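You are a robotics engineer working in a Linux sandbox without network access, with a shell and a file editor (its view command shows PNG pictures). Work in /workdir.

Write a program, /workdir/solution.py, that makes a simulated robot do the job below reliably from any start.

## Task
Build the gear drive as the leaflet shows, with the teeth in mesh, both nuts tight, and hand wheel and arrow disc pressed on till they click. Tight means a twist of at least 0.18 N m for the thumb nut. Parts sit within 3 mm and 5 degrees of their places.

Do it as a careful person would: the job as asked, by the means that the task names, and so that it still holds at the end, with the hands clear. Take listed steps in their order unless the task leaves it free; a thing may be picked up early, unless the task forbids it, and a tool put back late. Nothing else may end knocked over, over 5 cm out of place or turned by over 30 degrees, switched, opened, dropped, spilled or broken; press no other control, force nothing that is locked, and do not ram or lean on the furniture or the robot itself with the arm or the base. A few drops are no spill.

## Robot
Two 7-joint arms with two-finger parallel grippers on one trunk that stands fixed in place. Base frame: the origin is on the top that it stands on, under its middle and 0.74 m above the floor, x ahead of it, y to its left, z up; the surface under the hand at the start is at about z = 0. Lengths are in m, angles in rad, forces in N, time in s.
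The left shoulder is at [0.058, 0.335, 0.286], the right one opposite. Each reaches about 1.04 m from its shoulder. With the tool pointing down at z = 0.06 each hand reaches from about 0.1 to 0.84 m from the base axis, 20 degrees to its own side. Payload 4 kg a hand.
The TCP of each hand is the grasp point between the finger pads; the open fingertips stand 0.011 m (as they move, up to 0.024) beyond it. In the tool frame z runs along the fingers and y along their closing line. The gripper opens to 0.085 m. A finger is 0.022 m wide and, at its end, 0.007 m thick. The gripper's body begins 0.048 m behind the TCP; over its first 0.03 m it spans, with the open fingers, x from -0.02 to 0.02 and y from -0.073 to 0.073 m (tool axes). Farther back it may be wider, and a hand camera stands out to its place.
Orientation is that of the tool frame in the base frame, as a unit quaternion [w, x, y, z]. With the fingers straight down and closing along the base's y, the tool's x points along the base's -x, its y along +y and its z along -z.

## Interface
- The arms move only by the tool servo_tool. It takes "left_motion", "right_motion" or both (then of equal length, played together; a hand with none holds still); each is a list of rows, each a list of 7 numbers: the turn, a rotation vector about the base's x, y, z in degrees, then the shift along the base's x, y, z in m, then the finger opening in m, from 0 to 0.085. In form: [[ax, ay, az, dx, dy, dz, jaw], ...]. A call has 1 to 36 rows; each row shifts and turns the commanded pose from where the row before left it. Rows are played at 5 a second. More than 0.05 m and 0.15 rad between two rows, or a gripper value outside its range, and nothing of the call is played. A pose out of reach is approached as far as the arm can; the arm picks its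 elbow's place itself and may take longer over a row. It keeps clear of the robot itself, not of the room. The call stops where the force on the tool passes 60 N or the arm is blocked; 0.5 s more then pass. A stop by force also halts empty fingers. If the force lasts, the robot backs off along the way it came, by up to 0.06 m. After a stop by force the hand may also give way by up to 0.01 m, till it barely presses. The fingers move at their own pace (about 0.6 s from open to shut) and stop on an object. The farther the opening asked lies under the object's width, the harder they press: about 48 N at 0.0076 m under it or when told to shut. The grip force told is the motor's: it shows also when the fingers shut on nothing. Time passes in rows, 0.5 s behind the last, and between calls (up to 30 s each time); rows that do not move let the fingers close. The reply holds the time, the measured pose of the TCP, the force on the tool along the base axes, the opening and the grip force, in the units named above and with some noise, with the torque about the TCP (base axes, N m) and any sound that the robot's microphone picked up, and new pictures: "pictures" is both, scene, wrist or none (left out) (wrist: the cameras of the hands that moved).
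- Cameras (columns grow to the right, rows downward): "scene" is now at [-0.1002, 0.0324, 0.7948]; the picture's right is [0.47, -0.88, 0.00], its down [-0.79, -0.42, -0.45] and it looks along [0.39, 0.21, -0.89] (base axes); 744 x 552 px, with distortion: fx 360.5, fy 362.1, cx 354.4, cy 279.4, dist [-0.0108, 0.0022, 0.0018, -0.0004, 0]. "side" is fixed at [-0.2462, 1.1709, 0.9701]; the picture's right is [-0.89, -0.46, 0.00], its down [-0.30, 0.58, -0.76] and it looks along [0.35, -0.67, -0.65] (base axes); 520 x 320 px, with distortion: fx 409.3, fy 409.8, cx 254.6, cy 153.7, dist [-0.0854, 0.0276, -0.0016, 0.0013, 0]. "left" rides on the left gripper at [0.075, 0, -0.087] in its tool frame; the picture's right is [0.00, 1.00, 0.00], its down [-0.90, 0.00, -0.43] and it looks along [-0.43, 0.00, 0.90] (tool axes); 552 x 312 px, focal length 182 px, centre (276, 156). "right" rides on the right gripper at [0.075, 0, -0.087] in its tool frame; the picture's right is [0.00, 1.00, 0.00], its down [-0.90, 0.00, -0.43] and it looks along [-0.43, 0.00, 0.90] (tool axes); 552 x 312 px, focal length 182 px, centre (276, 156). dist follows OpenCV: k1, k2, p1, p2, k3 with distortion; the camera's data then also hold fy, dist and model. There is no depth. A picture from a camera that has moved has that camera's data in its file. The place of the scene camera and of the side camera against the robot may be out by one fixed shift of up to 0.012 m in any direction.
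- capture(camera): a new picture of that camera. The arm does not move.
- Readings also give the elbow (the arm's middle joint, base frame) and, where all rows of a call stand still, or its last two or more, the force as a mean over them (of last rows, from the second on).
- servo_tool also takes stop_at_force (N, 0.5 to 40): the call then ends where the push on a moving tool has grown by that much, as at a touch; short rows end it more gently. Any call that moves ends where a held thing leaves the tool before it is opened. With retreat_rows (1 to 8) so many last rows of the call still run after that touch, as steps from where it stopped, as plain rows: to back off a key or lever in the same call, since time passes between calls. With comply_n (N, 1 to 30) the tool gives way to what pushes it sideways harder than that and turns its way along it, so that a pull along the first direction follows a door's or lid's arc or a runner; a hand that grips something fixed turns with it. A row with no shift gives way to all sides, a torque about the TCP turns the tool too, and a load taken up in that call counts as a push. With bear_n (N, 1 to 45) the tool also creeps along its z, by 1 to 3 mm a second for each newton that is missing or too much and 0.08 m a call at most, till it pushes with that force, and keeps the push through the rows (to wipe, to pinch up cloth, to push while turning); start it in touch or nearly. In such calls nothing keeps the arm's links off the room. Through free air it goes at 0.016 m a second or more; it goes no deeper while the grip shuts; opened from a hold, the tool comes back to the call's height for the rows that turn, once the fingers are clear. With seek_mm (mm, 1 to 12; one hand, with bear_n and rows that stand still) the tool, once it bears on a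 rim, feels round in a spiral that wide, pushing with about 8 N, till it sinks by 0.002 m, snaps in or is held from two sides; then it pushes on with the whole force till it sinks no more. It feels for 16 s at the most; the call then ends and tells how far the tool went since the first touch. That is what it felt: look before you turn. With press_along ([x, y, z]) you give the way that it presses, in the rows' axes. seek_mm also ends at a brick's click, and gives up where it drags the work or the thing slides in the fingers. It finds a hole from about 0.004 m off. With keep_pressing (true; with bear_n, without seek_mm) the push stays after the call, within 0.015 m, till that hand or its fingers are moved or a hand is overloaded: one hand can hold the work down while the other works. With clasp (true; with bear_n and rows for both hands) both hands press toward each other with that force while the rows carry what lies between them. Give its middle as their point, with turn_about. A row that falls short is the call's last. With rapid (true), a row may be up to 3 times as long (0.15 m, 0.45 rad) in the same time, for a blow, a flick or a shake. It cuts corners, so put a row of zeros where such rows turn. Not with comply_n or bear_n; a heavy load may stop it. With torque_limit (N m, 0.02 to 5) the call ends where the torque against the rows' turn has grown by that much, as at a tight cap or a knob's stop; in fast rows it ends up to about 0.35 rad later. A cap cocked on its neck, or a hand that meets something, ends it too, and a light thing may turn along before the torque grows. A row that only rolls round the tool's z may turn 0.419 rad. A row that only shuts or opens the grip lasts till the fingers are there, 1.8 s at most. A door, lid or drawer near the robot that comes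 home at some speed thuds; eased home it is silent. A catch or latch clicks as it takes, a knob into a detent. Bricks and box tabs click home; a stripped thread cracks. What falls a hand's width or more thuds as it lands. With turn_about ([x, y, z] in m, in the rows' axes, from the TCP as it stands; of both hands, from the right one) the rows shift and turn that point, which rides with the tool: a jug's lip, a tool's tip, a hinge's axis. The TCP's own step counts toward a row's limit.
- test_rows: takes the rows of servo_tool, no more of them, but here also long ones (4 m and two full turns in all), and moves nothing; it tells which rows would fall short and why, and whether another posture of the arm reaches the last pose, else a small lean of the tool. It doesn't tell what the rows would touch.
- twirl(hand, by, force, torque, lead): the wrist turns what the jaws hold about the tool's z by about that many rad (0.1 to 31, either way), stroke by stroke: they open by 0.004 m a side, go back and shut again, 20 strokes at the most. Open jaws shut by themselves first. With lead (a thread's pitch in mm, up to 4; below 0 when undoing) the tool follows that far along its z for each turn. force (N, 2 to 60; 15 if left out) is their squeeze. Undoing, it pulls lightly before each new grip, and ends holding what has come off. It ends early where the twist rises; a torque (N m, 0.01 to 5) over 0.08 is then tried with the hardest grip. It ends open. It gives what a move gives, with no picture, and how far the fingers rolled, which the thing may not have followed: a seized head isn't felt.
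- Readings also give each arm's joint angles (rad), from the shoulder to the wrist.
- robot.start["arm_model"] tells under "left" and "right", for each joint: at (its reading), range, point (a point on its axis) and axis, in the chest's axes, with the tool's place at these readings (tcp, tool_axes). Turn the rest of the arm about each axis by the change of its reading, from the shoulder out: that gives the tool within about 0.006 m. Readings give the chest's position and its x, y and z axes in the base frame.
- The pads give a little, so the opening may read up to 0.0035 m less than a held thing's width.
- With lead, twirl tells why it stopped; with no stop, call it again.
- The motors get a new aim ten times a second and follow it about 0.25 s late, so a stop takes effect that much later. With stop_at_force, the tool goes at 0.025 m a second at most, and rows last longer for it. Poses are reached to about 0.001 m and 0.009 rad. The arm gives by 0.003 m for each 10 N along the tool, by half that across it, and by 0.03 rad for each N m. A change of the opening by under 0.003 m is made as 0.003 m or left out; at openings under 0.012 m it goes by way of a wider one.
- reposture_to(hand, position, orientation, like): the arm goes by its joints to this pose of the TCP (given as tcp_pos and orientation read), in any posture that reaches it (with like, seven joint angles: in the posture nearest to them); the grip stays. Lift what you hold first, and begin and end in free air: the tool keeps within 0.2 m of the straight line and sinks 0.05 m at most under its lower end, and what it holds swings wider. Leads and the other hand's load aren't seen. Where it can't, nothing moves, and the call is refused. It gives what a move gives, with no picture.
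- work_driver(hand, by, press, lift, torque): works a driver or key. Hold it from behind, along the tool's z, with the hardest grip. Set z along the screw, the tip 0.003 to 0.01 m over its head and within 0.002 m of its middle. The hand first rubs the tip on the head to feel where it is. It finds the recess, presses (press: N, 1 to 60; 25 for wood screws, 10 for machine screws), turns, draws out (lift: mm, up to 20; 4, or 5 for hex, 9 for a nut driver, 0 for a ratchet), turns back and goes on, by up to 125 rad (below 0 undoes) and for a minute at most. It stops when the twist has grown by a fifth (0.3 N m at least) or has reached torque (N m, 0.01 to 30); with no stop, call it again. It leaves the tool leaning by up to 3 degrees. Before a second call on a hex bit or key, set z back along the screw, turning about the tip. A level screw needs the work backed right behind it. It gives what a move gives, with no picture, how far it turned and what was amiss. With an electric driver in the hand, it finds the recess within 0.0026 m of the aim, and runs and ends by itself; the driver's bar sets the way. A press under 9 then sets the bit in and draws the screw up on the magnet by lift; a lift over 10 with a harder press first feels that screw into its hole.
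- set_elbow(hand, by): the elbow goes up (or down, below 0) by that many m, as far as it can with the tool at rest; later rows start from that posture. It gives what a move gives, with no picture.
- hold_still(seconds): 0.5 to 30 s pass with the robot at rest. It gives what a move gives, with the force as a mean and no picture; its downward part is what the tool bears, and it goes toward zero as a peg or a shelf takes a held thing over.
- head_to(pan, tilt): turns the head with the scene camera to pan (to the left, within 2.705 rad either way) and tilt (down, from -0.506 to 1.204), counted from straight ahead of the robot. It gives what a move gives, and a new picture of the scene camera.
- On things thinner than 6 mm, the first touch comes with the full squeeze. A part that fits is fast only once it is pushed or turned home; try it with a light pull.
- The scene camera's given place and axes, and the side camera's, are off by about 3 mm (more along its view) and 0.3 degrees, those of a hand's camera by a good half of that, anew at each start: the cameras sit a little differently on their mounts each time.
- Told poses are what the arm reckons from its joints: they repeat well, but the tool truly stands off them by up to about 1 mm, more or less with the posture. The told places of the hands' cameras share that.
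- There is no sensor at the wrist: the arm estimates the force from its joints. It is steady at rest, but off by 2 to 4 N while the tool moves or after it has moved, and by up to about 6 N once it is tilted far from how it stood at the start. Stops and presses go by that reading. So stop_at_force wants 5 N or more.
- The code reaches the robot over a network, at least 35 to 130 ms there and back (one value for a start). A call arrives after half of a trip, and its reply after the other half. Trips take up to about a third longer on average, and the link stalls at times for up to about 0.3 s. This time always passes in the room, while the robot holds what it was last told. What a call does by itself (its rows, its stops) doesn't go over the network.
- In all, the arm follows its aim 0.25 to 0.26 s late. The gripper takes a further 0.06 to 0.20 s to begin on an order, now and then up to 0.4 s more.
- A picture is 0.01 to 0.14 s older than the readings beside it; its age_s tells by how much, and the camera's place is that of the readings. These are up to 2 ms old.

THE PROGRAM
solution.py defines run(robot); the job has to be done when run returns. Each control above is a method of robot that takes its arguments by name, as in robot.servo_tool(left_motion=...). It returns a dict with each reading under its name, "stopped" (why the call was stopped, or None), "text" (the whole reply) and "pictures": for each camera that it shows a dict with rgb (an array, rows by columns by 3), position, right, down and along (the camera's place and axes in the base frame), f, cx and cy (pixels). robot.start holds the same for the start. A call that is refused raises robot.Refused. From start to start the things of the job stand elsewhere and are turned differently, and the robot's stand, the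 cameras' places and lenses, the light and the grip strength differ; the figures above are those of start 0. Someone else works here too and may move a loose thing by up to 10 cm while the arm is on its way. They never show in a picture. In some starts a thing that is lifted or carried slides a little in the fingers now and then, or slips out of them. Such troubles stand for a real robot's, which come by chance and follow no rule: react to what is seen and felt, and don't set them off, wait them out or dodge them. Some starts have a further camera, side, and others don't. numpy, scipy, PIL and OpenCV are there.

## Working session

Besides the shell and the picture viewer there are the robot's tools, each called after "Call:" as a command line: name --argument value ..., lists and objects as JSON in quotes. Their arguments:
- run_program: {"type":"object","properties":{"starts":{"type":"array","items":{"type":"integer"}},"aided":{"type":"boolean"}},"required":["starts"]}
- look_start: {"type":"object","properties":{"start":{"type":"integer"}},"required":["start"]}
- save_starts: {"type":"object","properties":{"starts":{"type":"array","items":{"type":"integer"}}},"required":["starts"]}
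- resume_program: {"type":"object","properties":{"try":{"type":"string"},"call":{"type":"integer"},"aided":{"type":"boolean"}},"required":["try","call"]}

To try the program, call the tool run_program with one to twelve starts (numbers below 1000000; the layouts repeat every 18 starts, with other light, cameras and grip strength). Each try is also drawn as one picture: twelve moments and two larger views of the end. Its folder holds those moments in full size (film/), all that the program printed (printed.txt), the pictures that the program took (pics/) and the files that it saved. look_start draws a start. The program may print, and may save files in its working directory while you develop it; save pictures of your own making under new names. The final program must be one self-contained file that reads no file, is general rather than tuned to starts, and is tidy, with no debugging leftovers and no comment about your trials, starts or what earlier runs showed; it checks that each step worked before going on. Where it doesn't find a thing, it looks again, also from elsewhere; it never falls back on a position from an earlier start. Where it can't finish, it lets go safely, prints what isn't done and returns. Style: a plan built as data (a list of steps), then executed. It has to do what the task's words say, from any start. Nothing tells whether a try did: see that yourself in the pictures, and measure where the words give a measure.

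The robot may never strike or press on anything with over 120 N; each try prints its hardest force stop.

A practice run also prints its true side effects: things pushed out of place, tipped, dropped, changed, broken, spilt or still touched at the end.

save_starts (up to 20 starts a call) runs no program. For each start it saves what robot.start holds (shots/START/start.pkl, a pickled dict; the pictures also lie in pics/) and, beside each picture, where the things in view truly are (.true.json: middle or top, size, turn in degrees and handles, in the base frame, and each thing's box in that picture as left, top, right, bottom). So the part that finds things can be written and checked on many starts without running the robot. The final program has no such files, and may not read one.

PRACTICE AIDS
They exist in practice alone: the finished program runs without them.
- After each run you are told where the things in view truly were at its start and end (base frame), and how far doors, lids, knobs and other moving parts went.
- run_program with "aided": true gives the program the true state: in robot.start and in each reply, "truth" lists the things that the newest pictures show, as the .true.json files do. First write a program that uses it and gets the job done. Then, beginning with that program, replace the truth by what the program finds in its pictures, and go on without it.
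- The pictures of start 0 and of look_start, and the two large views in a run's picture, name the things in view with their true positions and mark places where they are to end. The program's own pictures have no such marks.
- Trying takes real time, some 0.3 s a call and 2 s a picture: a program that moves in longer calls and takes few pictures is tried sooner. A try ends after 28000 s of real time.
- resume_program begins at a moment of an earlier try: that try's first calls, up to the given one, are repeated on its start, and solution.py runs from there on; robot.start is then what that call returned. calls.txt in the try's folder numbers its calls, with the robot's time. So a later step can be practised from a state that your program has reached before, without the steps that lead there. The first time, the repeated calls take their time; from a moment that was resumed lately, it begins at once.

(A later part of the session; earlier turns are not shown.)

```bash
cd /workdir; sed -n 1,420p dev/src/40_job.py
```

```text
# ---------------------------------------------------------------- the job

class Table:
    """What the pictures have shown of the top: where it is bare, and where the leaflet stands."""

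    def __init__(self, scene):
        self.patch = Patch((0.3, 0), 0.9, 5 * MM)
        self.bare = np.zeros(self.patch.xy.shape[:2], bool)
        self.leaflet = find_leaflet(scene)

    def add(self, view):
        wood, seen = (view.flatten(view.shows(*colours), self.patch, 0) > 0.5 for colours in (["wood"], view.colours))
        seen &= length(self.patch.xy - view.eye[:2]) < 1.5 * view.eye[2]
        self.bare = np.where(seen, wood, self.bare)

    def room(self, arm, poses):
        """How far the arm stays from the leaflet at each pose, up to what is ample."""
        _, centres, radii = arm.postures(poses)
        x, y, z = np.moveaxis(carry(np.linalg.inv(self.leaflet), centres), -1, 0)
        depth, side, top = LEAFLET
        gaps = np.max([z * np.sin(LEAN) - x * np.cos(LEAN), x - depth, np.abs(y) - side - 0.015, z - top], 0)
        return np.minimum((gaps - radii).min(1), AMPLE)

    def clutter(self, arm, poses):
        """How much of the hand and arm, behind the fingers, hangs low over other things at each pose."""
        _, centres, radii = arm.postures(poses)
        over = self.patch.read(self.patch.distance(~self.bare), centres) < radii
        behind = length(centres - poses[:, None, :3]) > 0.08
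        return (np.maximum(TALLEST - centres[..., 2] + radii, 0) * (over & behind)).max(1) / 0.01

    def is_clear(self, arm, route):
        room = self.room(arm, route)
        return room.min() > min(room[0], room[-1]) - 3 * MM


class Job:
    """Carries out the steps, and keeps track of what lies where."""

    def __init__(self, robot):
        self.robot, self.table = robot, Table(View(robot.start["pictures"]["scene"]))
        self.sounds = set()             # what was heard since a part was last taken up
        self.turned = 0.0               # how far that part has been screwed down
        self.arms = [Arm(robot, "left", 1, self.sounds), Arm(robot, "right", -1, self.sounds)]
        self.out = list(self.arms)      # the arms that are not parked
        self.overview = []              # the views in which parts are sought
        self.close_ups = []             # views of single parts, which may show others too
        self.visited = []               # (part, point): where the overview no longer holds
        self.bed = None
        self.built = {}                 # mounting step: its part's frame in the bed's
        self.begin_step()

    def begin_step(self):
        self.hints = []                                 # where to look first for the step's part
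        self.upset = False                              # whether it may have fallen over
        self.lost = False                               # whether it may have dropped onto the work
        self.bumps = np.zeros((0, 3))                   # where the fingers met something unseen
        self.hits = {}                                  # its sightings in each view
        self.misses = 0                                 # looks that did not show the part
        self.tries = dict.fromkeys(self.arms, 0)

    def do(self, step):
        """Tries a step till it works. Tells whether it did."""
        self.begin_step()
        for attempt in range(ATTEMPTS):
            try:
                log("==", step)  #DEV
                self.free_hands(step)
                if attempt % 4 == 0:
                    self.hints = []                     # they may have led to something else
                elif self.lost:
                    self.hints.insert(0, self.bed)      # where it would be in the way
                if step.mounting not in (step, *self.built):
                    self.mount(step.mounting)
                getattr(self, step.action)(step)
                return True
            except Exception as why:
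                if not isinstance(why, (Setback, self.robot.Refused)): print("UNEXPECTED", traceback.format_exc())  #DEV
                print(f"{step}: {why}")
        return False

    def free_hands(self, step):
        """Sets down what is still held, and takes note of what has slipped out."""
        for arm in self.out:
            arm.rise()
            if arm.load and arm.width > arm.load.width - 4 * MM:
                self.set_aside(arm, step)
            elif arm.load:
                arm.load, self.lost, place = None, True, within(self.bed, arm.tool @ arm.grip)
                if length((place - step.seat())[:2, 3]) < 6 * MM:       # it may have fallen into place
                    self.built[step.mounting] = step.mounting.seat(yaw_of(place))

    def finish(self, step):
        """Puts down what is still held and takes the hands away."""
        for action in (lambda: self.free_hands(step), self.park):
            try:
                action()
            except Exception as why:
                print(f"clearing the hands: {why}")

    # ------------------------------------------------------------ getting about

    def park(self, but=None):
        for arm in [arm for arm in self.out if arm is not but]:
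            azimuth = arm.side * np.array([70, 55, 85]) * DEG
            spots = np.c_[0.39 * np.cos(azimuth), 0.39 * np.sin(azimuth), [0.01] * 3] + arm.shoulder
            arm.jaw = arm.jaw if arm.load else OPEN
            poses = poses_that_put([0, 0, 0], spots, azimuth + np.pi, 0)
            if not any(arm.travel(pose, self.table.is_clear) for pose in poses):
                arm.play(arm.line(frame(z=0.35 - arm.aim[2, 3]) @ arm.aim))
                arm.unwind(poses[0])
                log("   forced park", arm.name)  #DEV
            elif abs(arm.joints[2]) > 1:
                log("   unwinding", arm.name, arm.joints)  #DEV
                with suppress(self.robot.Refused):
                    arm.unwind(pose_of(arm.aim))
            self.out.remove(arm)

    def approach(self, arm, stops, costs, ends=None):
        """Takes the arm to the best of the stops from which it can go on to the end. Returns its index."""
        ends = stops if ends is None else ends
        room = np.minimum(self.table.room(arm, stops), self.table.room(arm, ends))
        costs = costs + 0.15 * np.abs(wrap(stops[:, 3] - pose_of(arm.aim)[3])) + ((AMPLE - room) / 0.012) ** 2
        possible = arm.reaches(stops) & arm.reaches(ends) & (room > 0)
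        for afresh in (False, True) if possible.any() else ():
            if abs(arm.joints[2]) > 1:
                log("   elbow", arm.name, arm.joints)  #DEV
                arm.raise_elbow()
            self.park(but=None if afresh or abs(arm.joints[2]) > 1.5 else arm)
            self.out, left = [arm], possible.copy()
            for _ in range(6):
                best = np.flatnonzero(left)[costs[left].argmin()]
                if arm.travel(stops[best], self.table.is_clear, [tool_frame(ends[best])]):
                    log("   at", arm.name, stops[best, :3] / MM, stops[best, 3:] / DEG, f"cost {costs[best]:.2f} room {room[best]:.3f}")  #DEV
                    return best
                left &= length(wrap(stops[:, 3:] - stops[best, 3:])) > 14 * DEG
                if not left.any():
                    break
        raise OutOfReach(f"the {arm.name} arm cannot get there")

    def look_at(self, arm, point, distance=0.225, slant=0.0, yaw=None):
        """A picture of a point from above, or from about `slant` off the vertical."""
        yaws, tilts, ray = combinations((yaw or 0) + YAWS, np.array([0, -25, -45, 20]) * DEG,
                                        np.array([2, 11, 20, 27]) * DEG)
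        ahead = arm.mount[:3, 3] + distance * np.c_[-np.sin(ray), 0 * ray, np.cos(ray)]
        poses = poses_that_put(ahead, point, yaws, tilts)
        poses[:, 2] = np.maximum(poses[:, 2], TRAVEL - 0.015)
        costs = np.abs(ray + tilts - slant) / (15 * DEG) + np.abs(tilts) / (25 * DEG)
        self.approach(arm, poses, costs + (0 if yaw is None else 2 * np.abs(wrap(yaws - yaw))))
        view = arm.look()
        if not arm.load:
            self.table.add(view)
        return view

    # ------------------------------------------------------------ finding things

    def survey(self):
        self.park()
        scene = View(self.robot.capture(camera="scene")["pictures"]["scene"])
        self.overview, self.close_ups, self.visited = [*(arm.look() for arm in self.arms), scene], [], []
        self.table.leaflet = find_leaflet(scene)
        for view in self.overview:
            self.table.add(view)

    def wider_looks(self):
        """Widens the overview step by step. Yields how alike a thing must look to be worth a visit."""
        yield 0.6
        self.overview, self.close_ups = self.overview + self.close_ups, []
        yield 0.6
        self.survey()
        yield 0.55
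        for arm, (x, y) in itertools.product(self.arms, [(0.15, 0.55), (0.4, 0.5), (0.38, 0.15), (0.15, 0.15)]):
            with suppress(OutOfReach):
                self.overview.append(self.look_at(arm, [x, arm.side * y, 0], distance=0.36))
                yield 0.6
        yield from [0.35] * 2

    def leads(self, part):
        """Places where the part may lie, the likeliest first."""
        while self.hints and part is not BED:
            yield self.hints.pop(0)
        for least in self.wider_looks():
            keys = {view: (view, part, self.upset, self.lost) for view in self.overview}
            for view, key in keys.items():
                if key not in self.hits:
                    self.hits[key] = list(self.sightings(view, part, *view.field()))
            hits = sorted((hit for key in keys.values() for hit in self.hits[key]), key=lambda hit: -hit[0])
            log("   hits", least, [(round(s, 2), *np.int32(p[:2, 3] / MM).tolist()) for s, p in hits[:5]])  #DEV
            fresh = (place for likeness, place in hits if likeness > least
                     and not any(kind is part and length(xy - place[:2, 3]) < 0.03 for kind, xy in self.visited))
            yield from itertools.islice(fresh, 3)

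    def sightings(self, view, part, centre, reach):
        """(likeness, frame) for what looks like the loose part, and more so than like another."""
        work = [] if part is BED else self.work()
        alike = [(shape, place) for shape, place in [(WORDS, self.bed), *work]
                 if shape.colour in (part.colour, *PASSES_FOR.get(part.colour, []))]
        view.mark_work(work)
        taken = view.covered([(PINS, self.bed), *alike] if self.lost and work else work)
        rivals = {step.part for step in PLAN if step.mounting not in self.built and step.part.colour == part.colour}
        for likeness, place in scan(view, part, centre, reach, part.rests if self.upset else part.rests[:1]):
            middle = carry(place, [0, 0, part.height / 2])[:2]
            best_rival = max([score for other in rivals - {part} for score, at in spot(view, other, middle, 0.02)
                              if length(at[:2, 3] - middle) < max(0.016, other.radius)], default=0)
            if likeness > best_rival - 0.1 and view.read(taken, carry(place, [[[0, 0, 5 * MM]]])) < 0.5:
                astray = 0 if part is BED else max(0, apart(place, self.bed)[0] - 0.55)
                yield likeness - 0.3 * (likeness < best_rival) - 2 * float(astray), place

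    def assembly(self, bed):
        return [(step.part, bed @ place) for step, place in self.built.items()]

    def work(self):
        return [(BED, self.bed), *self.assembly(self.bed)]

    def assembly_points(self):
        return np.vstack([carry(place, part.rims[part.rims[:, 6] < 0, :3][::2]) for part, place in self.work()])

    def onto_work(self, view, part, place):
        """A sighting that shows in front of the work, moved toward the camera till it rests on it."""
        ray = view.eye - carry(place, [0, 0, part.height / 2])
        places = frame(*np.outer(ray / ray[2], np.arange(0.065, 0, -0.5 * MM))) @ place
        under = carry(places, part.rims[::3, :3])
        under[..., 2] = part.lowest(places)[:, None] - MM
        borne = np.any([shape.contains(carry(np.linalg.inv(at), under)) for shape, at in self.work()], 0)
        return next(iter(places[borne.mean(1) > 0.3]), place)

    def find_bed(self, arm):
        """Finds the bed and which way round it lies."""
        for lead in itertools.chain([] if self.bed is None else [self.bed], self.leads(BED)):
            view = self.look_at(arm, lead[:3, 3], slant=11 * DEG, yaw=yaw_of(lead) + np.pi / 2)
            self.visited.append((BED, lead[:2, 3]))
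            for place in [lead, *(hit[1] for hit in scan(view, BED, lead[:2, 3], 0.13))]:
                ways = [fit(BED, [view], way, UPRIGHT, self.assembly(way), (6, 4, 3, 2, 1.5))
                        for way in (place, place @ frame(yaw=np.pi))]
                place, share = max(ways, key=lambda way: label_contrast(view, way[0]))
                log("   bed", place[:3, 3] / MM, yaw_of(place) / DEG, share, [label_contrast(view, way[0]) for way in ways])  #DEV
                if share > 0.35 and label_contrast(view, place) > 0.3:
                    return place, view
        raise Setback("the bed is nowhere to be seen")

    def calibrate(self, arm):
        """Looks at the bed from several sides, and works out both its place and the camera's."""
        if arm.bed is not None:
            return
        arm.correction, arm.jaw = np.eye(4), OPEN
        self.bed, first = self.find_bed(arm)
        bed, heading = self.bed @ frame(z=-self.bed[2, 3]), pose_of(first.tool)[3]
        views = [first] + [self.look_at(arm, carry(bed, [x, 0, 0]), 0.22, 20 * DEG, heading + turn)
                           for x, turn in ((-0.06, 0), (0.06, 0), (0.06, np.pi), (-0.06, np.pi))]

        def attempt(dx, dy):
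            shift = within(bed, first.camera)[:2, :2] @ [dx, dy]
            guess = np.r_[dx, dy, 0, 0, 0, 0, shift, 0] * MM

            def as_seen(change):
                values = guess + change
                moved = bed @ frame(values[6], values[7], 0, values[8])
                return [view.camera @ within(view.camera @ nudge(values), moved) for view in views]

            freedom = [2 * MM] * 3 + [0.05 * DEG] * 3 + [5 * MM, 5 * MM, 0.1]
            change, share = align(BED, views, as_seen, freedom, self.assembly(bed), (5, 4, 3, 2, 1.5, 1.5))
            return guess + change, share

        attempts = map(attempt, *combinations([-3, 0, 3], np.arange(-4.5, 5, 1.5)))
        values, share = max(attempts, key=lambda result: result[1])
        log("   calibrated", arm.name, values[:3] / MM, values[3:6] / DEG, f"share {share:.2f}")  #DEV
        if share < 0.35:
            raise Setback("the views of the bed disagree")
        arm.correction = nudge(values)
        self.bed = arm.bed = bed @ frame(values[6], values[7], 0, values[8])
        compare(BED, self.bed)  #DEV

    def check_bed(self, arm, view):
        """Makes sure that the bed still lies about where it was measured, and follows any creep."""
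        others = self.assembly(arm.bed) + ([(arm.load, view.tool @ arm.grip)] if arm.load else [])
        place, share = fit(BED, [view], arm.bed, (MM, MM, 0, 0, 0, 0.01), others, (2, 1.5))
        log("   bed check", within(arm.bed, place)[:2, 3] / MM, f"{yaw_of(within(arm.bed, place)) / DEG:.2f} share {share:.2f}")  #DEV
        moved = apart(place @ within(arm.bed, view.tool), view.tool)[0]
        if share < 0.25 or moved > 2 * MM:
            for each in self.arms:
                each.bed = None
            raise Setback("the bed has moved")
        self.bed = arm.bed = between(arm.bed, place, [0.4 if moved < MM else 0.8])[0]

    def recognise(self, view, part, lead):
        """The frame of the part that the view shows plainly and near a point, or None."""
        hits = [hit for hit in self.sightings(view, part, lead, 0.13) if hit[0] > 0.4]
        log("   near", [(round(s, 2), *np.int32(p[:3, 3] / MM).tolist()) for s, p in hits][::2])  #DEV
        while hits:
            likeness, nearest = min(hits, key=lambda hit: length(hit[1][:3, 3] - lead) - 0.3 * min(hit[0], 0.75))
            same = [self.onto_work(view, part, place) for _, place in hits if apart(place, nearest)[0] < part.radius]
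            place, share = max((fit_any_spin(part, [view], place, LEVEL) for place in same[:2]), key=lambda r: r[1])
            shadow = part.lowest(place) > ON_WORK and likeness + 2 * share < 1.2
            if share > (0.2 if self.upset else 0.3) and not shadow:
                return place
            hits = [hit for hit in hits if apart(hit[1], nearest)[0] >= part.radius]
        return None

    def find(self, step):
        """Finds the step's part. Returns the arm that looks down on it, its view and the part's frame."""
        part = step.part
        for place in self.leads(part):
            for _ in range(3):
                arm, lead = self.arm_to_fetch(step, place), place[:3, 3]
                self.visited.append((part, lead[:2]))
                try:
                    self.calibrate(arm)
                    arm.jaw = OPEN
                    side = yaw_of(place) + np.pi * (0.5 + self.misses) if part is BAR else 2.4 * self.misses or None
                    view = self.look_at(arm, lead, yaw=side)
                except OutOfReach:
                    self.tries[arm] += 1
                    break
                place = self.recognise(view, part, lead)
                if place is None:
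                    self.misses += 1
                    break
                if length(place[:2, 3] - lead[:2]) < 0.03:
                    self.visited.append((part, place[:2, 3]))
                    self.close_ups.append(view)
                    self.hints = [place]
                    return arm, view, place
        self.upset = self.lost = True
        raise Setback(f"the {part.name} is nowhere to be seen")

    # ------------------------------------------------------------ fetching and carrying

    def serves(self, arm, step):
        """Whether the arm can work at the step's place with its fingers straight down."""
        yaws, heights = combinations(yaw_of(self.bed) + np.array([0, np.pi]), [step.z + 25, step.entry + 45])
        points = carry(self.bed, np.c_[0 * heights + step.x, 0 * heights, heights] * MM)
        return arm.reaches(poses_that_put([0, 0, 0], points, yaws, 0)).reshape(2, 2).all(1).any()

    def arm_to_fetch(self, step, place):
        poses, costs = ways_to_take(step.part, place)

        def bother(arm):
            best = np.sort(np.where(arm.reaches(poses), costs, 20))[:len(costs) // 30 + 1]
            return best.mean() + 3 * (not self.serves(arm, step)) + 0.3 * (arm not in self.out) + 0.4 * self.tries[arm]

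        return min(self.arms, key=bother)

    def awkwardness(self, arm, step, place, poses):
        """For each way to take the part, how badly it suits the way in which the part has to go on."""
        holds, spins, costs = within(place, tool_frame(poses)), self.spins(step), []
        for spin in spins[::1 + len(spins) // 30]:
            ends = pose_of(self.bed @ frame(step.x * MM, 0, step.entry * MM, spin) @ holds)
            costs.append(np.where(arm.reaches(ends, 1.3), 4 * np.sin(ends[:, 3] - yaw_of(self.bed)) ** 2, 5))
        return np.min(costs, 0)

    def take(self, arm, step, view, place):
        """Takes up a part that the view shows from above. Tells whether it lay level."""
        part, views, level = step.part, [view], level_under(view, step.part, place)
        self.tries[arm] += 1
        if self.upset and part is not BAR:
            views.append(self.look_at(arm, place[:3, 3], 0.19, 40 * DEG))
            place = attitude(part, views, place, level)
            self.hints = [place]
        things, specks = surroundings(view, part, place)
        things = np.vstack([things, self.assembly_points()])
        arm.jaw = opened = part.width + 14 * MM
        for _ in range(2):
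            planned = place = resting_place(part, views, place, level)
            poses, costs = ways_to_take(part, place)
            able = arm.reaches(poses)
            poses, costs = poses[able], costs[able] + self.table.clutter(arm, poses[able])
            costs += 0 if has_fallen(place) else self.awkwardness(arm, step, place, poses)
            crowded = [crowding(poses, points, part.width, opened) for points in (things, self.bumps, specks)]
            costs += np.dot([2, 0.3, 0.2], crowded)
            roomy = crowded[0] < 1 + self.tries[arm]
            if not roomy.any():
                self.tries[arm] += 8
                if self.lost and not has_fallen(place):
                    self.draw_clear(arm, part, place, things)
                raise OutOfReach(f"the {arm.name} hand has no room beside the {part.name}")
            pose = self.hover(arm, poses[roomy], costs[roomy])
            views.append(arm.look())
            again, share = fit(part, views[-1:], place, LEVEL)
            log("   again", within(place, again)[:2, 3] / MM, f"share {share:.2f}")  #DEV
            if share < (0.12 if self.lost else 0.25) or apart(again, place)[0] > 6 * MM:
                raise Setback(f"the {part.name} is not where it was")
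            place = resting_place(part, views, place, level)
            if lean_of(within(planned, place)) < 6 * DEG:
                break
        compare(part, place)  #DEV
        shift = carry(place, [0, 0, part.waist]) - carry(planned, [0, 0, part.waist])
        self.grasp(arm, part, place, frame(*shift) @ tool_frame(pose))
        return lean_of(place) < 6 * DEG

    def draw_clear(self, arm, part, place, things):
        """Lays the shut fingertips on a part that is hemmed in, and draws it away from what is nearest."""
        top, arm.jaw = carry(place, [0, 0, part.height]), 0.0
        gaps = (top - things) * [1, 1, 0]
        away = unit(gaps[length(gaps) < length(gaps).min() + 8 * MM].mean(0))
        poses = poses_that_put([0, 0, fingertip(0)], top, YAWS, 0)
        self.hover(arm, poses, crowding(poses, things, 0, 0))
        if arm.lower(arm.tips - part.lowest(place), 7):
            arm.play(arm.line(frame(*0.02 * away) @ arm.aim, 3 * MM), bear_n=8)
        log("   drawn", away, arm.tips / MM)  #DEV

    def take_back(self, arm, part, place):
        """Takes a part off its shaft again."""
        arm.jaw = part.width + 10 * MM
        poses, costs = ways_to_take(part, place)
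        costs += 2 * crowding(poses, self.assembly_points(), part.width, arm.jaw)
        self.grasp(arm, part, place, tool_frame(self.hover(arm, poses, costs)))

    def hover(self, arm, poses, costs):
        """Stops a little short of the best of the poses that the arm can get to. Returns that pose."""
        stops = poses_that_put([0, 0, 0.035], poses[:, :3], poses[:, 3], poses[:, 4])
        return poses[self.approach(arm, stops, costs, poses)]

    def grasp(self, arm, part, place, goal):
        """Goes on to the goal, shuts the fingers on the part, sees how it sits in them and lifts it."""
        opened, self.upset = arm.jaw, True
        for force in (7, 9):
            if not arm.play(arm.line(goal, 3 * MM), stop_at_force=force) or apart(arm.tool, goal)[0] < 2 * MM:
                break
        else:
            tips = combinations([-0.011, 0, 0.011], np.array([-1, 1]) * (opened / 2 + 3 * MM), [fingertip(opened)])
            self.bumps = np.vstack([self.bumps, carry(arm.tool, tips.T)])
```

```bash
cd /workdir; sed -n 420,701p dev/src/40_job.py
```

```text
            self.bumps = np.vstack([self.bumps, carry(arm.tool, tips.T)])
            raise Setback(f"the fingers met something beside the {part.name}")
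        arm.set_jaw(part.width - 10 * MM)
        if abs(arm.width - part.width) > 2.5 * MM:
            arm.set_jaw(opened)
            raise Setback(f"the fingers did not close on the {part.name}")
        view = arm.look()
        grip = within(view.tool, place)
        grip[1, 3] = 0
        held, share = fit(part, [view], view.tool @ grip, IN_HAND, reaches=(3, 2, 1.5))
        arm.load, arm.grip = part, within(view.tool, held)
        self.sounds.clear()
        self.turned = 0.0
        log("   grip", grip[:3, 3] / MM, arm.grip[:3, 3] / MM, f"w {arm.width} share {share:.2f}")  #DEV
        self.carry_on(arm, arm.rise)

    def carry_on(self, arm, move):
        """Makes a move with a load, and notes where to look for it should it have been lost."""
        try:
            return move()
        finally:
            self.hints = [frame(*arm.tool[:2, 3], 0, yaw_of(arm.tool @ arm.grip))]

    def check_grip(self, arm, view):
        """Makes sure that the load is still held, and measures how far it has slid along the fingers."""
        part, expected = arm.load, view.tool @ arm.grip
        held, share = fit(part, [view], expected, IN_HAND, reaches=(3, 2, 1.5))
        slid, slid_share = max((fit(part, [view], view.tool @ frame(z=by * MM) @ arm.grip, ON_AXIS, reaches=(2, 1.5))
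                                for by in range(-10, 11, 2)), key=lambda result: result[1])
        log("   grip check", (within(view.tool, held) - arm.grip)[:3, 3] / MM, f"{apart(held, expected)[1] / DEG:.1f} w {arm.width} share {share:.2f} slid", (within(view.tool, slid) - arm.grip)[:3, 3] / MM, f"{slid_share:.2f}")  #DEV
        compare(part, expected)  #DEV
        if slid_share > share + 0.1 * (apart(held, expected)[0] < MM) and apart(slid, expected)[0] > 1.5 * MM:
            expected, held, share = slid, slid, slid_share
        if abs(arm.width - part.width) > 2.5 * MM or share < 0.25 or apart(held, expected)[0] > 2 * MM:
            raise Setback(f"the {part.name} has slipped in the fingers")
        trust = 1 if apart(held, expected)[1] > 2 * DEG else 0.5
        arm.grip = within(view.tool, between(expected, held, [trust])[0])

    def set_aside(self, arm, step):
        """Stands the load on a bare spot, from where an arm can take it straight to its place."""
        patch, part = self.table.patch, arm.load
        room = patch.distance(~self.table.bare)
        nearby = np.where(length(patch.xy - self.bed[:2, 3]) < 0.4, room, -1)[::5, ::5]
        spots = patch.xy[::5, ::5][nearby >= min(0.04, 0.7 * nearby.max())]
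        index, spins = combinations(range(len(spots)), YAWS)
        points = np.c_[spots[index.astype(int)], 0 * spins]
        ends = arm.poses_to_stand(points, spins)
        ends[:, 2] -= part.lowest(tool_frame(ends[0]) @ arm.grip)
        straight = poses_that_put([0, 0, 0.025], points, spins, 0)
        handy = np.max([each.reaches(straight).reshape(-1, len(YAWS)).mean(1) * (1 if self.serves(each, step) else 0.5)
                        for each in self.arms], 0)
        margin = patch.read(room, carry(tool_frame(ends) @ arm.grip, part.rims[::5, :3])).min(1)
        costs = (10 * (1 - handy[index.astype(int)]) + 20 * (margin < 0.025) - 30 * np.minimum(margin, 0.06)
                 + 2 * length(points - self.bed[:3, 3]) + length(points - arm.aim[:3, 3])
                 + 3 * self.table.clutter(arm, ends))
        stops = ends + [0, 0, 0.035, 0, 0]
        for _ in range(4):
            point = points[self.carry_on(arm, lambda: self.approach(arm, stops, costs, ends))]
            view, near = arm.look(), Patch(point, part.width / 2 + 0.015, MM)
            foreign = ~view.shows("wood") & ~view.covered([(part, view.tool @ arm.grip)])
            if not near.grow(view.flatten(foreign, near, 0) > 0.5, -5 * MM).any():
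                break
            costs += 50 * (length(points - point) < 0.08)
        for force in (6, 8):
            arm.lower(min(arm.foot + 4 * MM, arm.tips - 0.5 * MM), force)
            if min(arm.foot, arm.tips) < 8 * MM:
                break
        self.hints = [frame(*point, yaw_of(arm.tool @ arm.grip))]
        arm.let_go()
        arm.rise()

    # ------------------------------------------------------------ the steps

    def mount(self, step):
        """Puts a part on its shaft, peg or stud, and sees that it sits there."""
        if step not in self.built:
            self.deliver(step)
        arm = max(self.arms, key=lambda arm: 2 * (arm in self.out) + self.serves(arm, step))
        place = self.inspect(arm, step)
        askew = step.part in (WHEEL, DISC) and abs(yaw_of(place)) > 3 * DEG
        if askew or place[2, 3] > (step.z + 3) * MM:
            self.take_back(arm, step.part, arm.bed @ place)
            del self.built[step]
            self.carry_on(arm, lambda: self.slide_on(arm, step))
            raise Setback(f"the {step.part.name} did not sit right and was put on again")
        self.built[step] = step.seat(yaw_of(place))

    def deliver(self, step):
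        """Fetches a part and slides it on, by way of the table if it needs another grip or the other hand."""
        if self.bed is None:
            self.bed = next(self.leads(BED), None)
            if self.bed is None:
                raise Setback("the bed is nowhere to be seen")
        for _ in range(5):
            arm, view, place = self.find(step)
            with suppress(OutOfReach):
                if self.take(arm, step, view, place):
                    return self.carry_on(arm, lambda: self.slide_on(arm, step))
            log("   another way")  #DEV
            self.free_hands(step)
        raise Setback(f"no arm can bring the {step.part.name} to its place")

    def spins(self, step):
        """The turns against the bed at which a part may go on."""
        if step.meshes:
            driver = next(place for done, place in self.built.items() if done.part is step.meshes)
            return -yaw_of(driver) * SMALL / LARGE + np.arange(LARGE) * TURN / LARGE
        return np.arange(0, TURN - 0.01, step.part.symmetry if step.part.symmetry >= np.pi else 6 * DEG)

    def slide_on(self, arm, step):
        """Brings the load over its place, lowers it as far as the fingertips may go and lets go."""
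        part, spins = step.part, yaw_of(arm.bed) + self.spins(step)
        above = np.array([step.x, 0, step.entry + 10]) * MM
        stops = arm.poses_to_stand(carry(arm.bed, above), spins)
        ends = stops - [0, 0, above[2] - step.z * MM, 0, 0]
        costs = 3 * crowding(ends, self.assembly_points(), part.width, part.width + 10 * MM)
        roomy = costs < 5
        costs += np.abs(np.sin(stops[:, 3] - yaw_of(arm.bed)))
        spin = spins[roomy][self.approach(arm, stops[roomy], costs[roomy], ends[roomy])]
        for dx, dy in GROPING:
            view = arm.look()
            self.check_grip(arm, view)
            self.check_bed(arm, view)
            pose = arm.poses_to_stand(carry(arm.bed, above), [spin])[0]
            pose[:3] += carry(frame(yaw=pose[3]), [dx * MM, dy * MM, 0])
            arm.glide(arm.line(tool_frame(pose)))
            bottom = step.z * MM + max(-5 * MM, arm.foot - arm.tips)
            if bottom > (step.z + 5 if step.meshes else step.entry - 4) * MM:
                raise Setback(f"the {part.name} has slid too far up the fingers")
            for turn in (0, 4, -8, 12, 0) if step.meshes else (0, 0):
                arm.lower(arm.foot - bottom, 7)
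                log("   lowered", f"gap {arm.foot / MM - step.z:.1f}", within(arm.bed, arm.tool @ arm.grip)[:2, 3] / MM - [step.x, 0])  #DEV
                if arm.foot < max((step.z + 2.2) * MM, bottom + 1.5 * MM):
                    self.built[step] = step.seat(yaw_of(within(arm.bed, arm.tool @ arm.grip)))
                    return arm.let_go()
                if turn and arm.foot < (step.entry - 2) * MM:
                    held = arm.aim @ arm.grip
                    arm.play(arm.line(held @ frame(z=2 * MM, yaw=turn * DEG) @ np.linalg.inv(arm.grip)))
            arm.glide(arm.line(frame(z=above[2] - arm.foot) @ arm.aim, 0.02))
        raise Setback(f"the {part.name} does not go down")

    def inspect(self, arm, step):
        """Looks for the part on its shaft, seated or not. Returns its frame in the bed's."""
        arm.rise()
        for slant in (None, 15 * DEG, 30 * DEG):
            self.calibrate(arm)
            seat = arm.bed @ self.built.get(step, step.seat())
            view = self.look_at(arm, seat[:3, 3], 0.2, slant) if slant else arm.look()
            if slant:
                self.check_bed(arm, view)
            elif apart(view.tool, seat)[0] > TRAVEL:
                continue
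            view.mark_work(self.work())
            fits = [fit(step.part, [view], seat @ frame(z=up * MM), ON_AXIS, reaches=(3, 2, 1.5))
                    for up in np.arange(0, step.entry - step.z + 1, 3)]
            place, share = max(fits, key=lambda found: found[1] - 0.1 * ((found[0] - seat)[2, 3] > 3 * MM))
            log("   inspect", within(seat, place)[:3, 3] / MM, f"{yaw_of(within(seat, place)) / DEG:.1f} share {share:.2f} {view.colour_share(step.part, place):.2f}")  #DEV
            compare(step.part, place)  #DEV
            if share > 0.2 and 2 * share + view.colour_share(step.part, place) > 1.2:
                return within(arm.bed, place)
        self.built.pop(step.mounting, None)
        self.upset = self.lost = True
        raise Setback(f"the {step.part.name} is not at its place")

    def confirm(self, arm, step):
        """Makes sure that the part is down on its seat."""
        if self.inspect(arm, step)[2, 3] > (step.z + 3) * MM:
            raise Setback(f"the {step.part.name} is not down on its seat")

    def nut_poses(self, bed, step, yaws, tilt):
        """The tool poses that have the fingertips at the nut, as far as it has been run down."""
        height = (step.z + 3 + 11 * abs(np.sin(tilt))) * MM + max(0, 6 * MM - PITCH * self.turned / TURN)
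        return poses_that_put([0, 0, fingertip(NUT.width)], carry(bed, [step.x * MM, 0, height]), yaws, tilt)

    def free_yaws(self, step, arm, tilt):
        """The longest run of yaws, in rising order, through which an arm can turn the nut."""
        yaws = np.arange(0, 2 * TURN, 6 * DEG)
        poses = self.nut_poses(self.bed, step, yaws, tilt)
        able = np.all([arm.reaches(poses + [0, 0, up, 0, 0]) for up in (-6 * MM, 0.03)], 0)
        able &= self.table.room(arm, poses) > 0.015
        runs = [run[able[run]] for run in np.split(np.arange(len(yaws)), np.flatnonzero(~able))]
        return yaws[max(runs, key=len)][:54]

    def reach_for_nut(self, step):
        """Puts the open fingers round the nut. Returns the arm, its tilt and the yaws between which it can turn."""
        def merit(way):
            arm, tilt = way
            return (len(self.free_yaws(step, arm, tilt)) * (1 - abs(tilt) if tilt else 4)
                    * (1 + 0.2 * (arm in self.out)) * 0.7 ** self.tries[arm])

        arm, tilt = max(itertools.product(self.arms, np.arange(-20, 21, 10) * DEG), key=merit)
        self.tries[arm] += 1
        self.calibrate(arm)
        yaws, arm.jaw = self.free_yaws(step, arm, tilt), NUT.width + 10 * MM
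        ends = self.nut_poses(arm.bed, step, yaws, tilt)
        off_middle = np.abs(np.arange(len(yaws)) - len(yaws) / 2) / 5
        yaw = yaws[self.approach(arm, ends + [0, 0, 0.03, 0, 0], off_middle, ends)]
        self.check_bed(arm, arm.look())
        if arm.play(arm.line(tool_frame(self.nut_poses(arm.bed, step, [yaw], tilt)[0]), 3 * MM), stop_at_force=9):
            raise Setback("the fingers met something beside the nut")

        def can_turn_to(end):
            poses = self.nut_poses(arm.bed, step, np.linspace(yaw, end + 0.1 * np.sign(end - yaw), 12), tilt)
            return self.table.room(arm, poses).min() > 0.01 and arm.can_follow(tool_frame(poses))

        limits = yaws[[-1, 0]] if tilt else yaw + arm.joints[6] + np.array([2.65, -2.65])
        start, end = (next(filter(can_turn_to, np.linspace(limit, yaw, 20)), yaw) for limit in limits)
        if start - end < 35 * DEG:
            raise OutOfReach(f"the {arm.name} arm has no room to turn the nut")
        return arm, tilt, start, end

    def tighten(self, step):
        """Runs a nut down its stud, stroke by stroke, and pulls it tight."""
        arm, tilt, start, end = self.reach_for_nut(step)
        middle, opened = (start + end) / 2, arm.jaw

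        def yaw():
            return middle + wrap(pose_of(arm.aim)[3] - middle)

        def bit_by_bit(angle):
            return np.linspace(0, angle, int(abs(angle) / (0.14 if tilt else 0.38)) + 2)

        def stroke(begin, angle, squeeze, **options):
            """Takes the nut, turns it and lets go. Returns the twist that it stood at the end."""
            first, *rest = tool_frame(self.nut_poses(arm.bed, step, yaw() + bit_by_bit(begin - yaw()), tilt))
            arm.glide([*arm.line(first), *rest])
            arm.set_jaw(NUT.width - squeeze)
            if not 0 < NUT.width + MM - arm.width < 2.7 * MM:
                arm.set_jaw(opened)
                self.inspect(arm, step)
                raise Setback("the fingers did not close on the nut")
            nut, turns = arm.aim @ frame(z=fingertip(NUT.width), pitch=tilt), bit_by_bit(angle)[1:]
            stopped = arm.play(nut @ frame(z=PITCH * turns / TURN, yaw=turns) @ within(nut, arm.aim), **options)
            twist = arm.twist
            arm.set_jaw(opened)
            self.turned += begin - yaw()
            log("   stroke", f"{(begin - yaw()) / DEG:.0f}/{angle / DEG:.0f} twist {twist - arm.twist:.2f} turns {self.turned / TURN:.1f}", (arm.tool - arm.aim)[:3, 3] / MM, (stopped or "")[25:60])  #DEV
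            return np.inf if stopped and options else twist - arm.twist

        # The grip is light till the nut resists, lest the bed turn along; the hard one goes by small angles.
        pulls = []
        for _ in range(80):
            if max(pulls[-3:], default=0) < 0.15:
                angle = min(start - end, max(5.8 * TURN - self.turned, 100 * DEG))
                if stroke(start, angle, 3 * MM, torque_limit=0.2) < 0.08 and self.turned < 8 * TURN:
                    continue
            pulls.append(stroke(start - len(pulls) % 5 * 6 * DEG, 6 * DEG, NUT.width))
            if pulls[-1] > TIGHT and max(pulls[-4:-1], default=0) > TIGHT:
                return self.confirm(arm, step)
        raise Setback("the nut does not come tight")

    def heard_click(self):
        return any("snap" in sound or "click" in sound for sound in self.sounds)

    def press(self, step):
        """Presses a part down with the fingertips till it clicks."""
        arm = max(self.arms, key=lambda arm: 3 * self.serves(arm, step) + (arm in self.out) - 0.6 * self.tries[arm])
        self.tries[arm] += 1
        self.calibrate(arm)
        arm.jaw = step.part.width - 24 * MM
        yaws = yaw_of(arm.bed) + np.array([0, 180, 15, 195, -15, 165]) * DEG
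        top = carry(arm.bed, [step.x * MM, 0, step.z * MM + step.part.prisms[0].high])
        ends = poses_that_put([0, 0, fingertip(arm.jaw)], top, yaws, 0)
        self.approach(arm, ends + [0, 0, 0.008, 0, 0], np.arange(6) // 2, ends)
        for force in (25, 32, 40):
            arm.lower(0.025, force)
            log("   pressed", force, f"{(arm.tool[2, 3] - ends[0, 2]) / MM:.1f}", arm.reading[arm.name + "_force"], self.sounds)  #DEV
            if self.heard_click():
                break
        else:
            arm.play([arm.aim] * 10, bear_n=45)
        self.confirm(arm, step)
        if not self.heard_click():
            raise Setback(f"the {step.part.name} did not click")


def run(robot):
    job, steps = Job(robot), list(PLAN)
    while steps and job.do(steps[0]):
        steps.pop(0)
    job.finish((steps or PLAN)[0])
    print("Not done: " + "; ".join(map(str, steps)) if steps else "The gear drive is built.")
```

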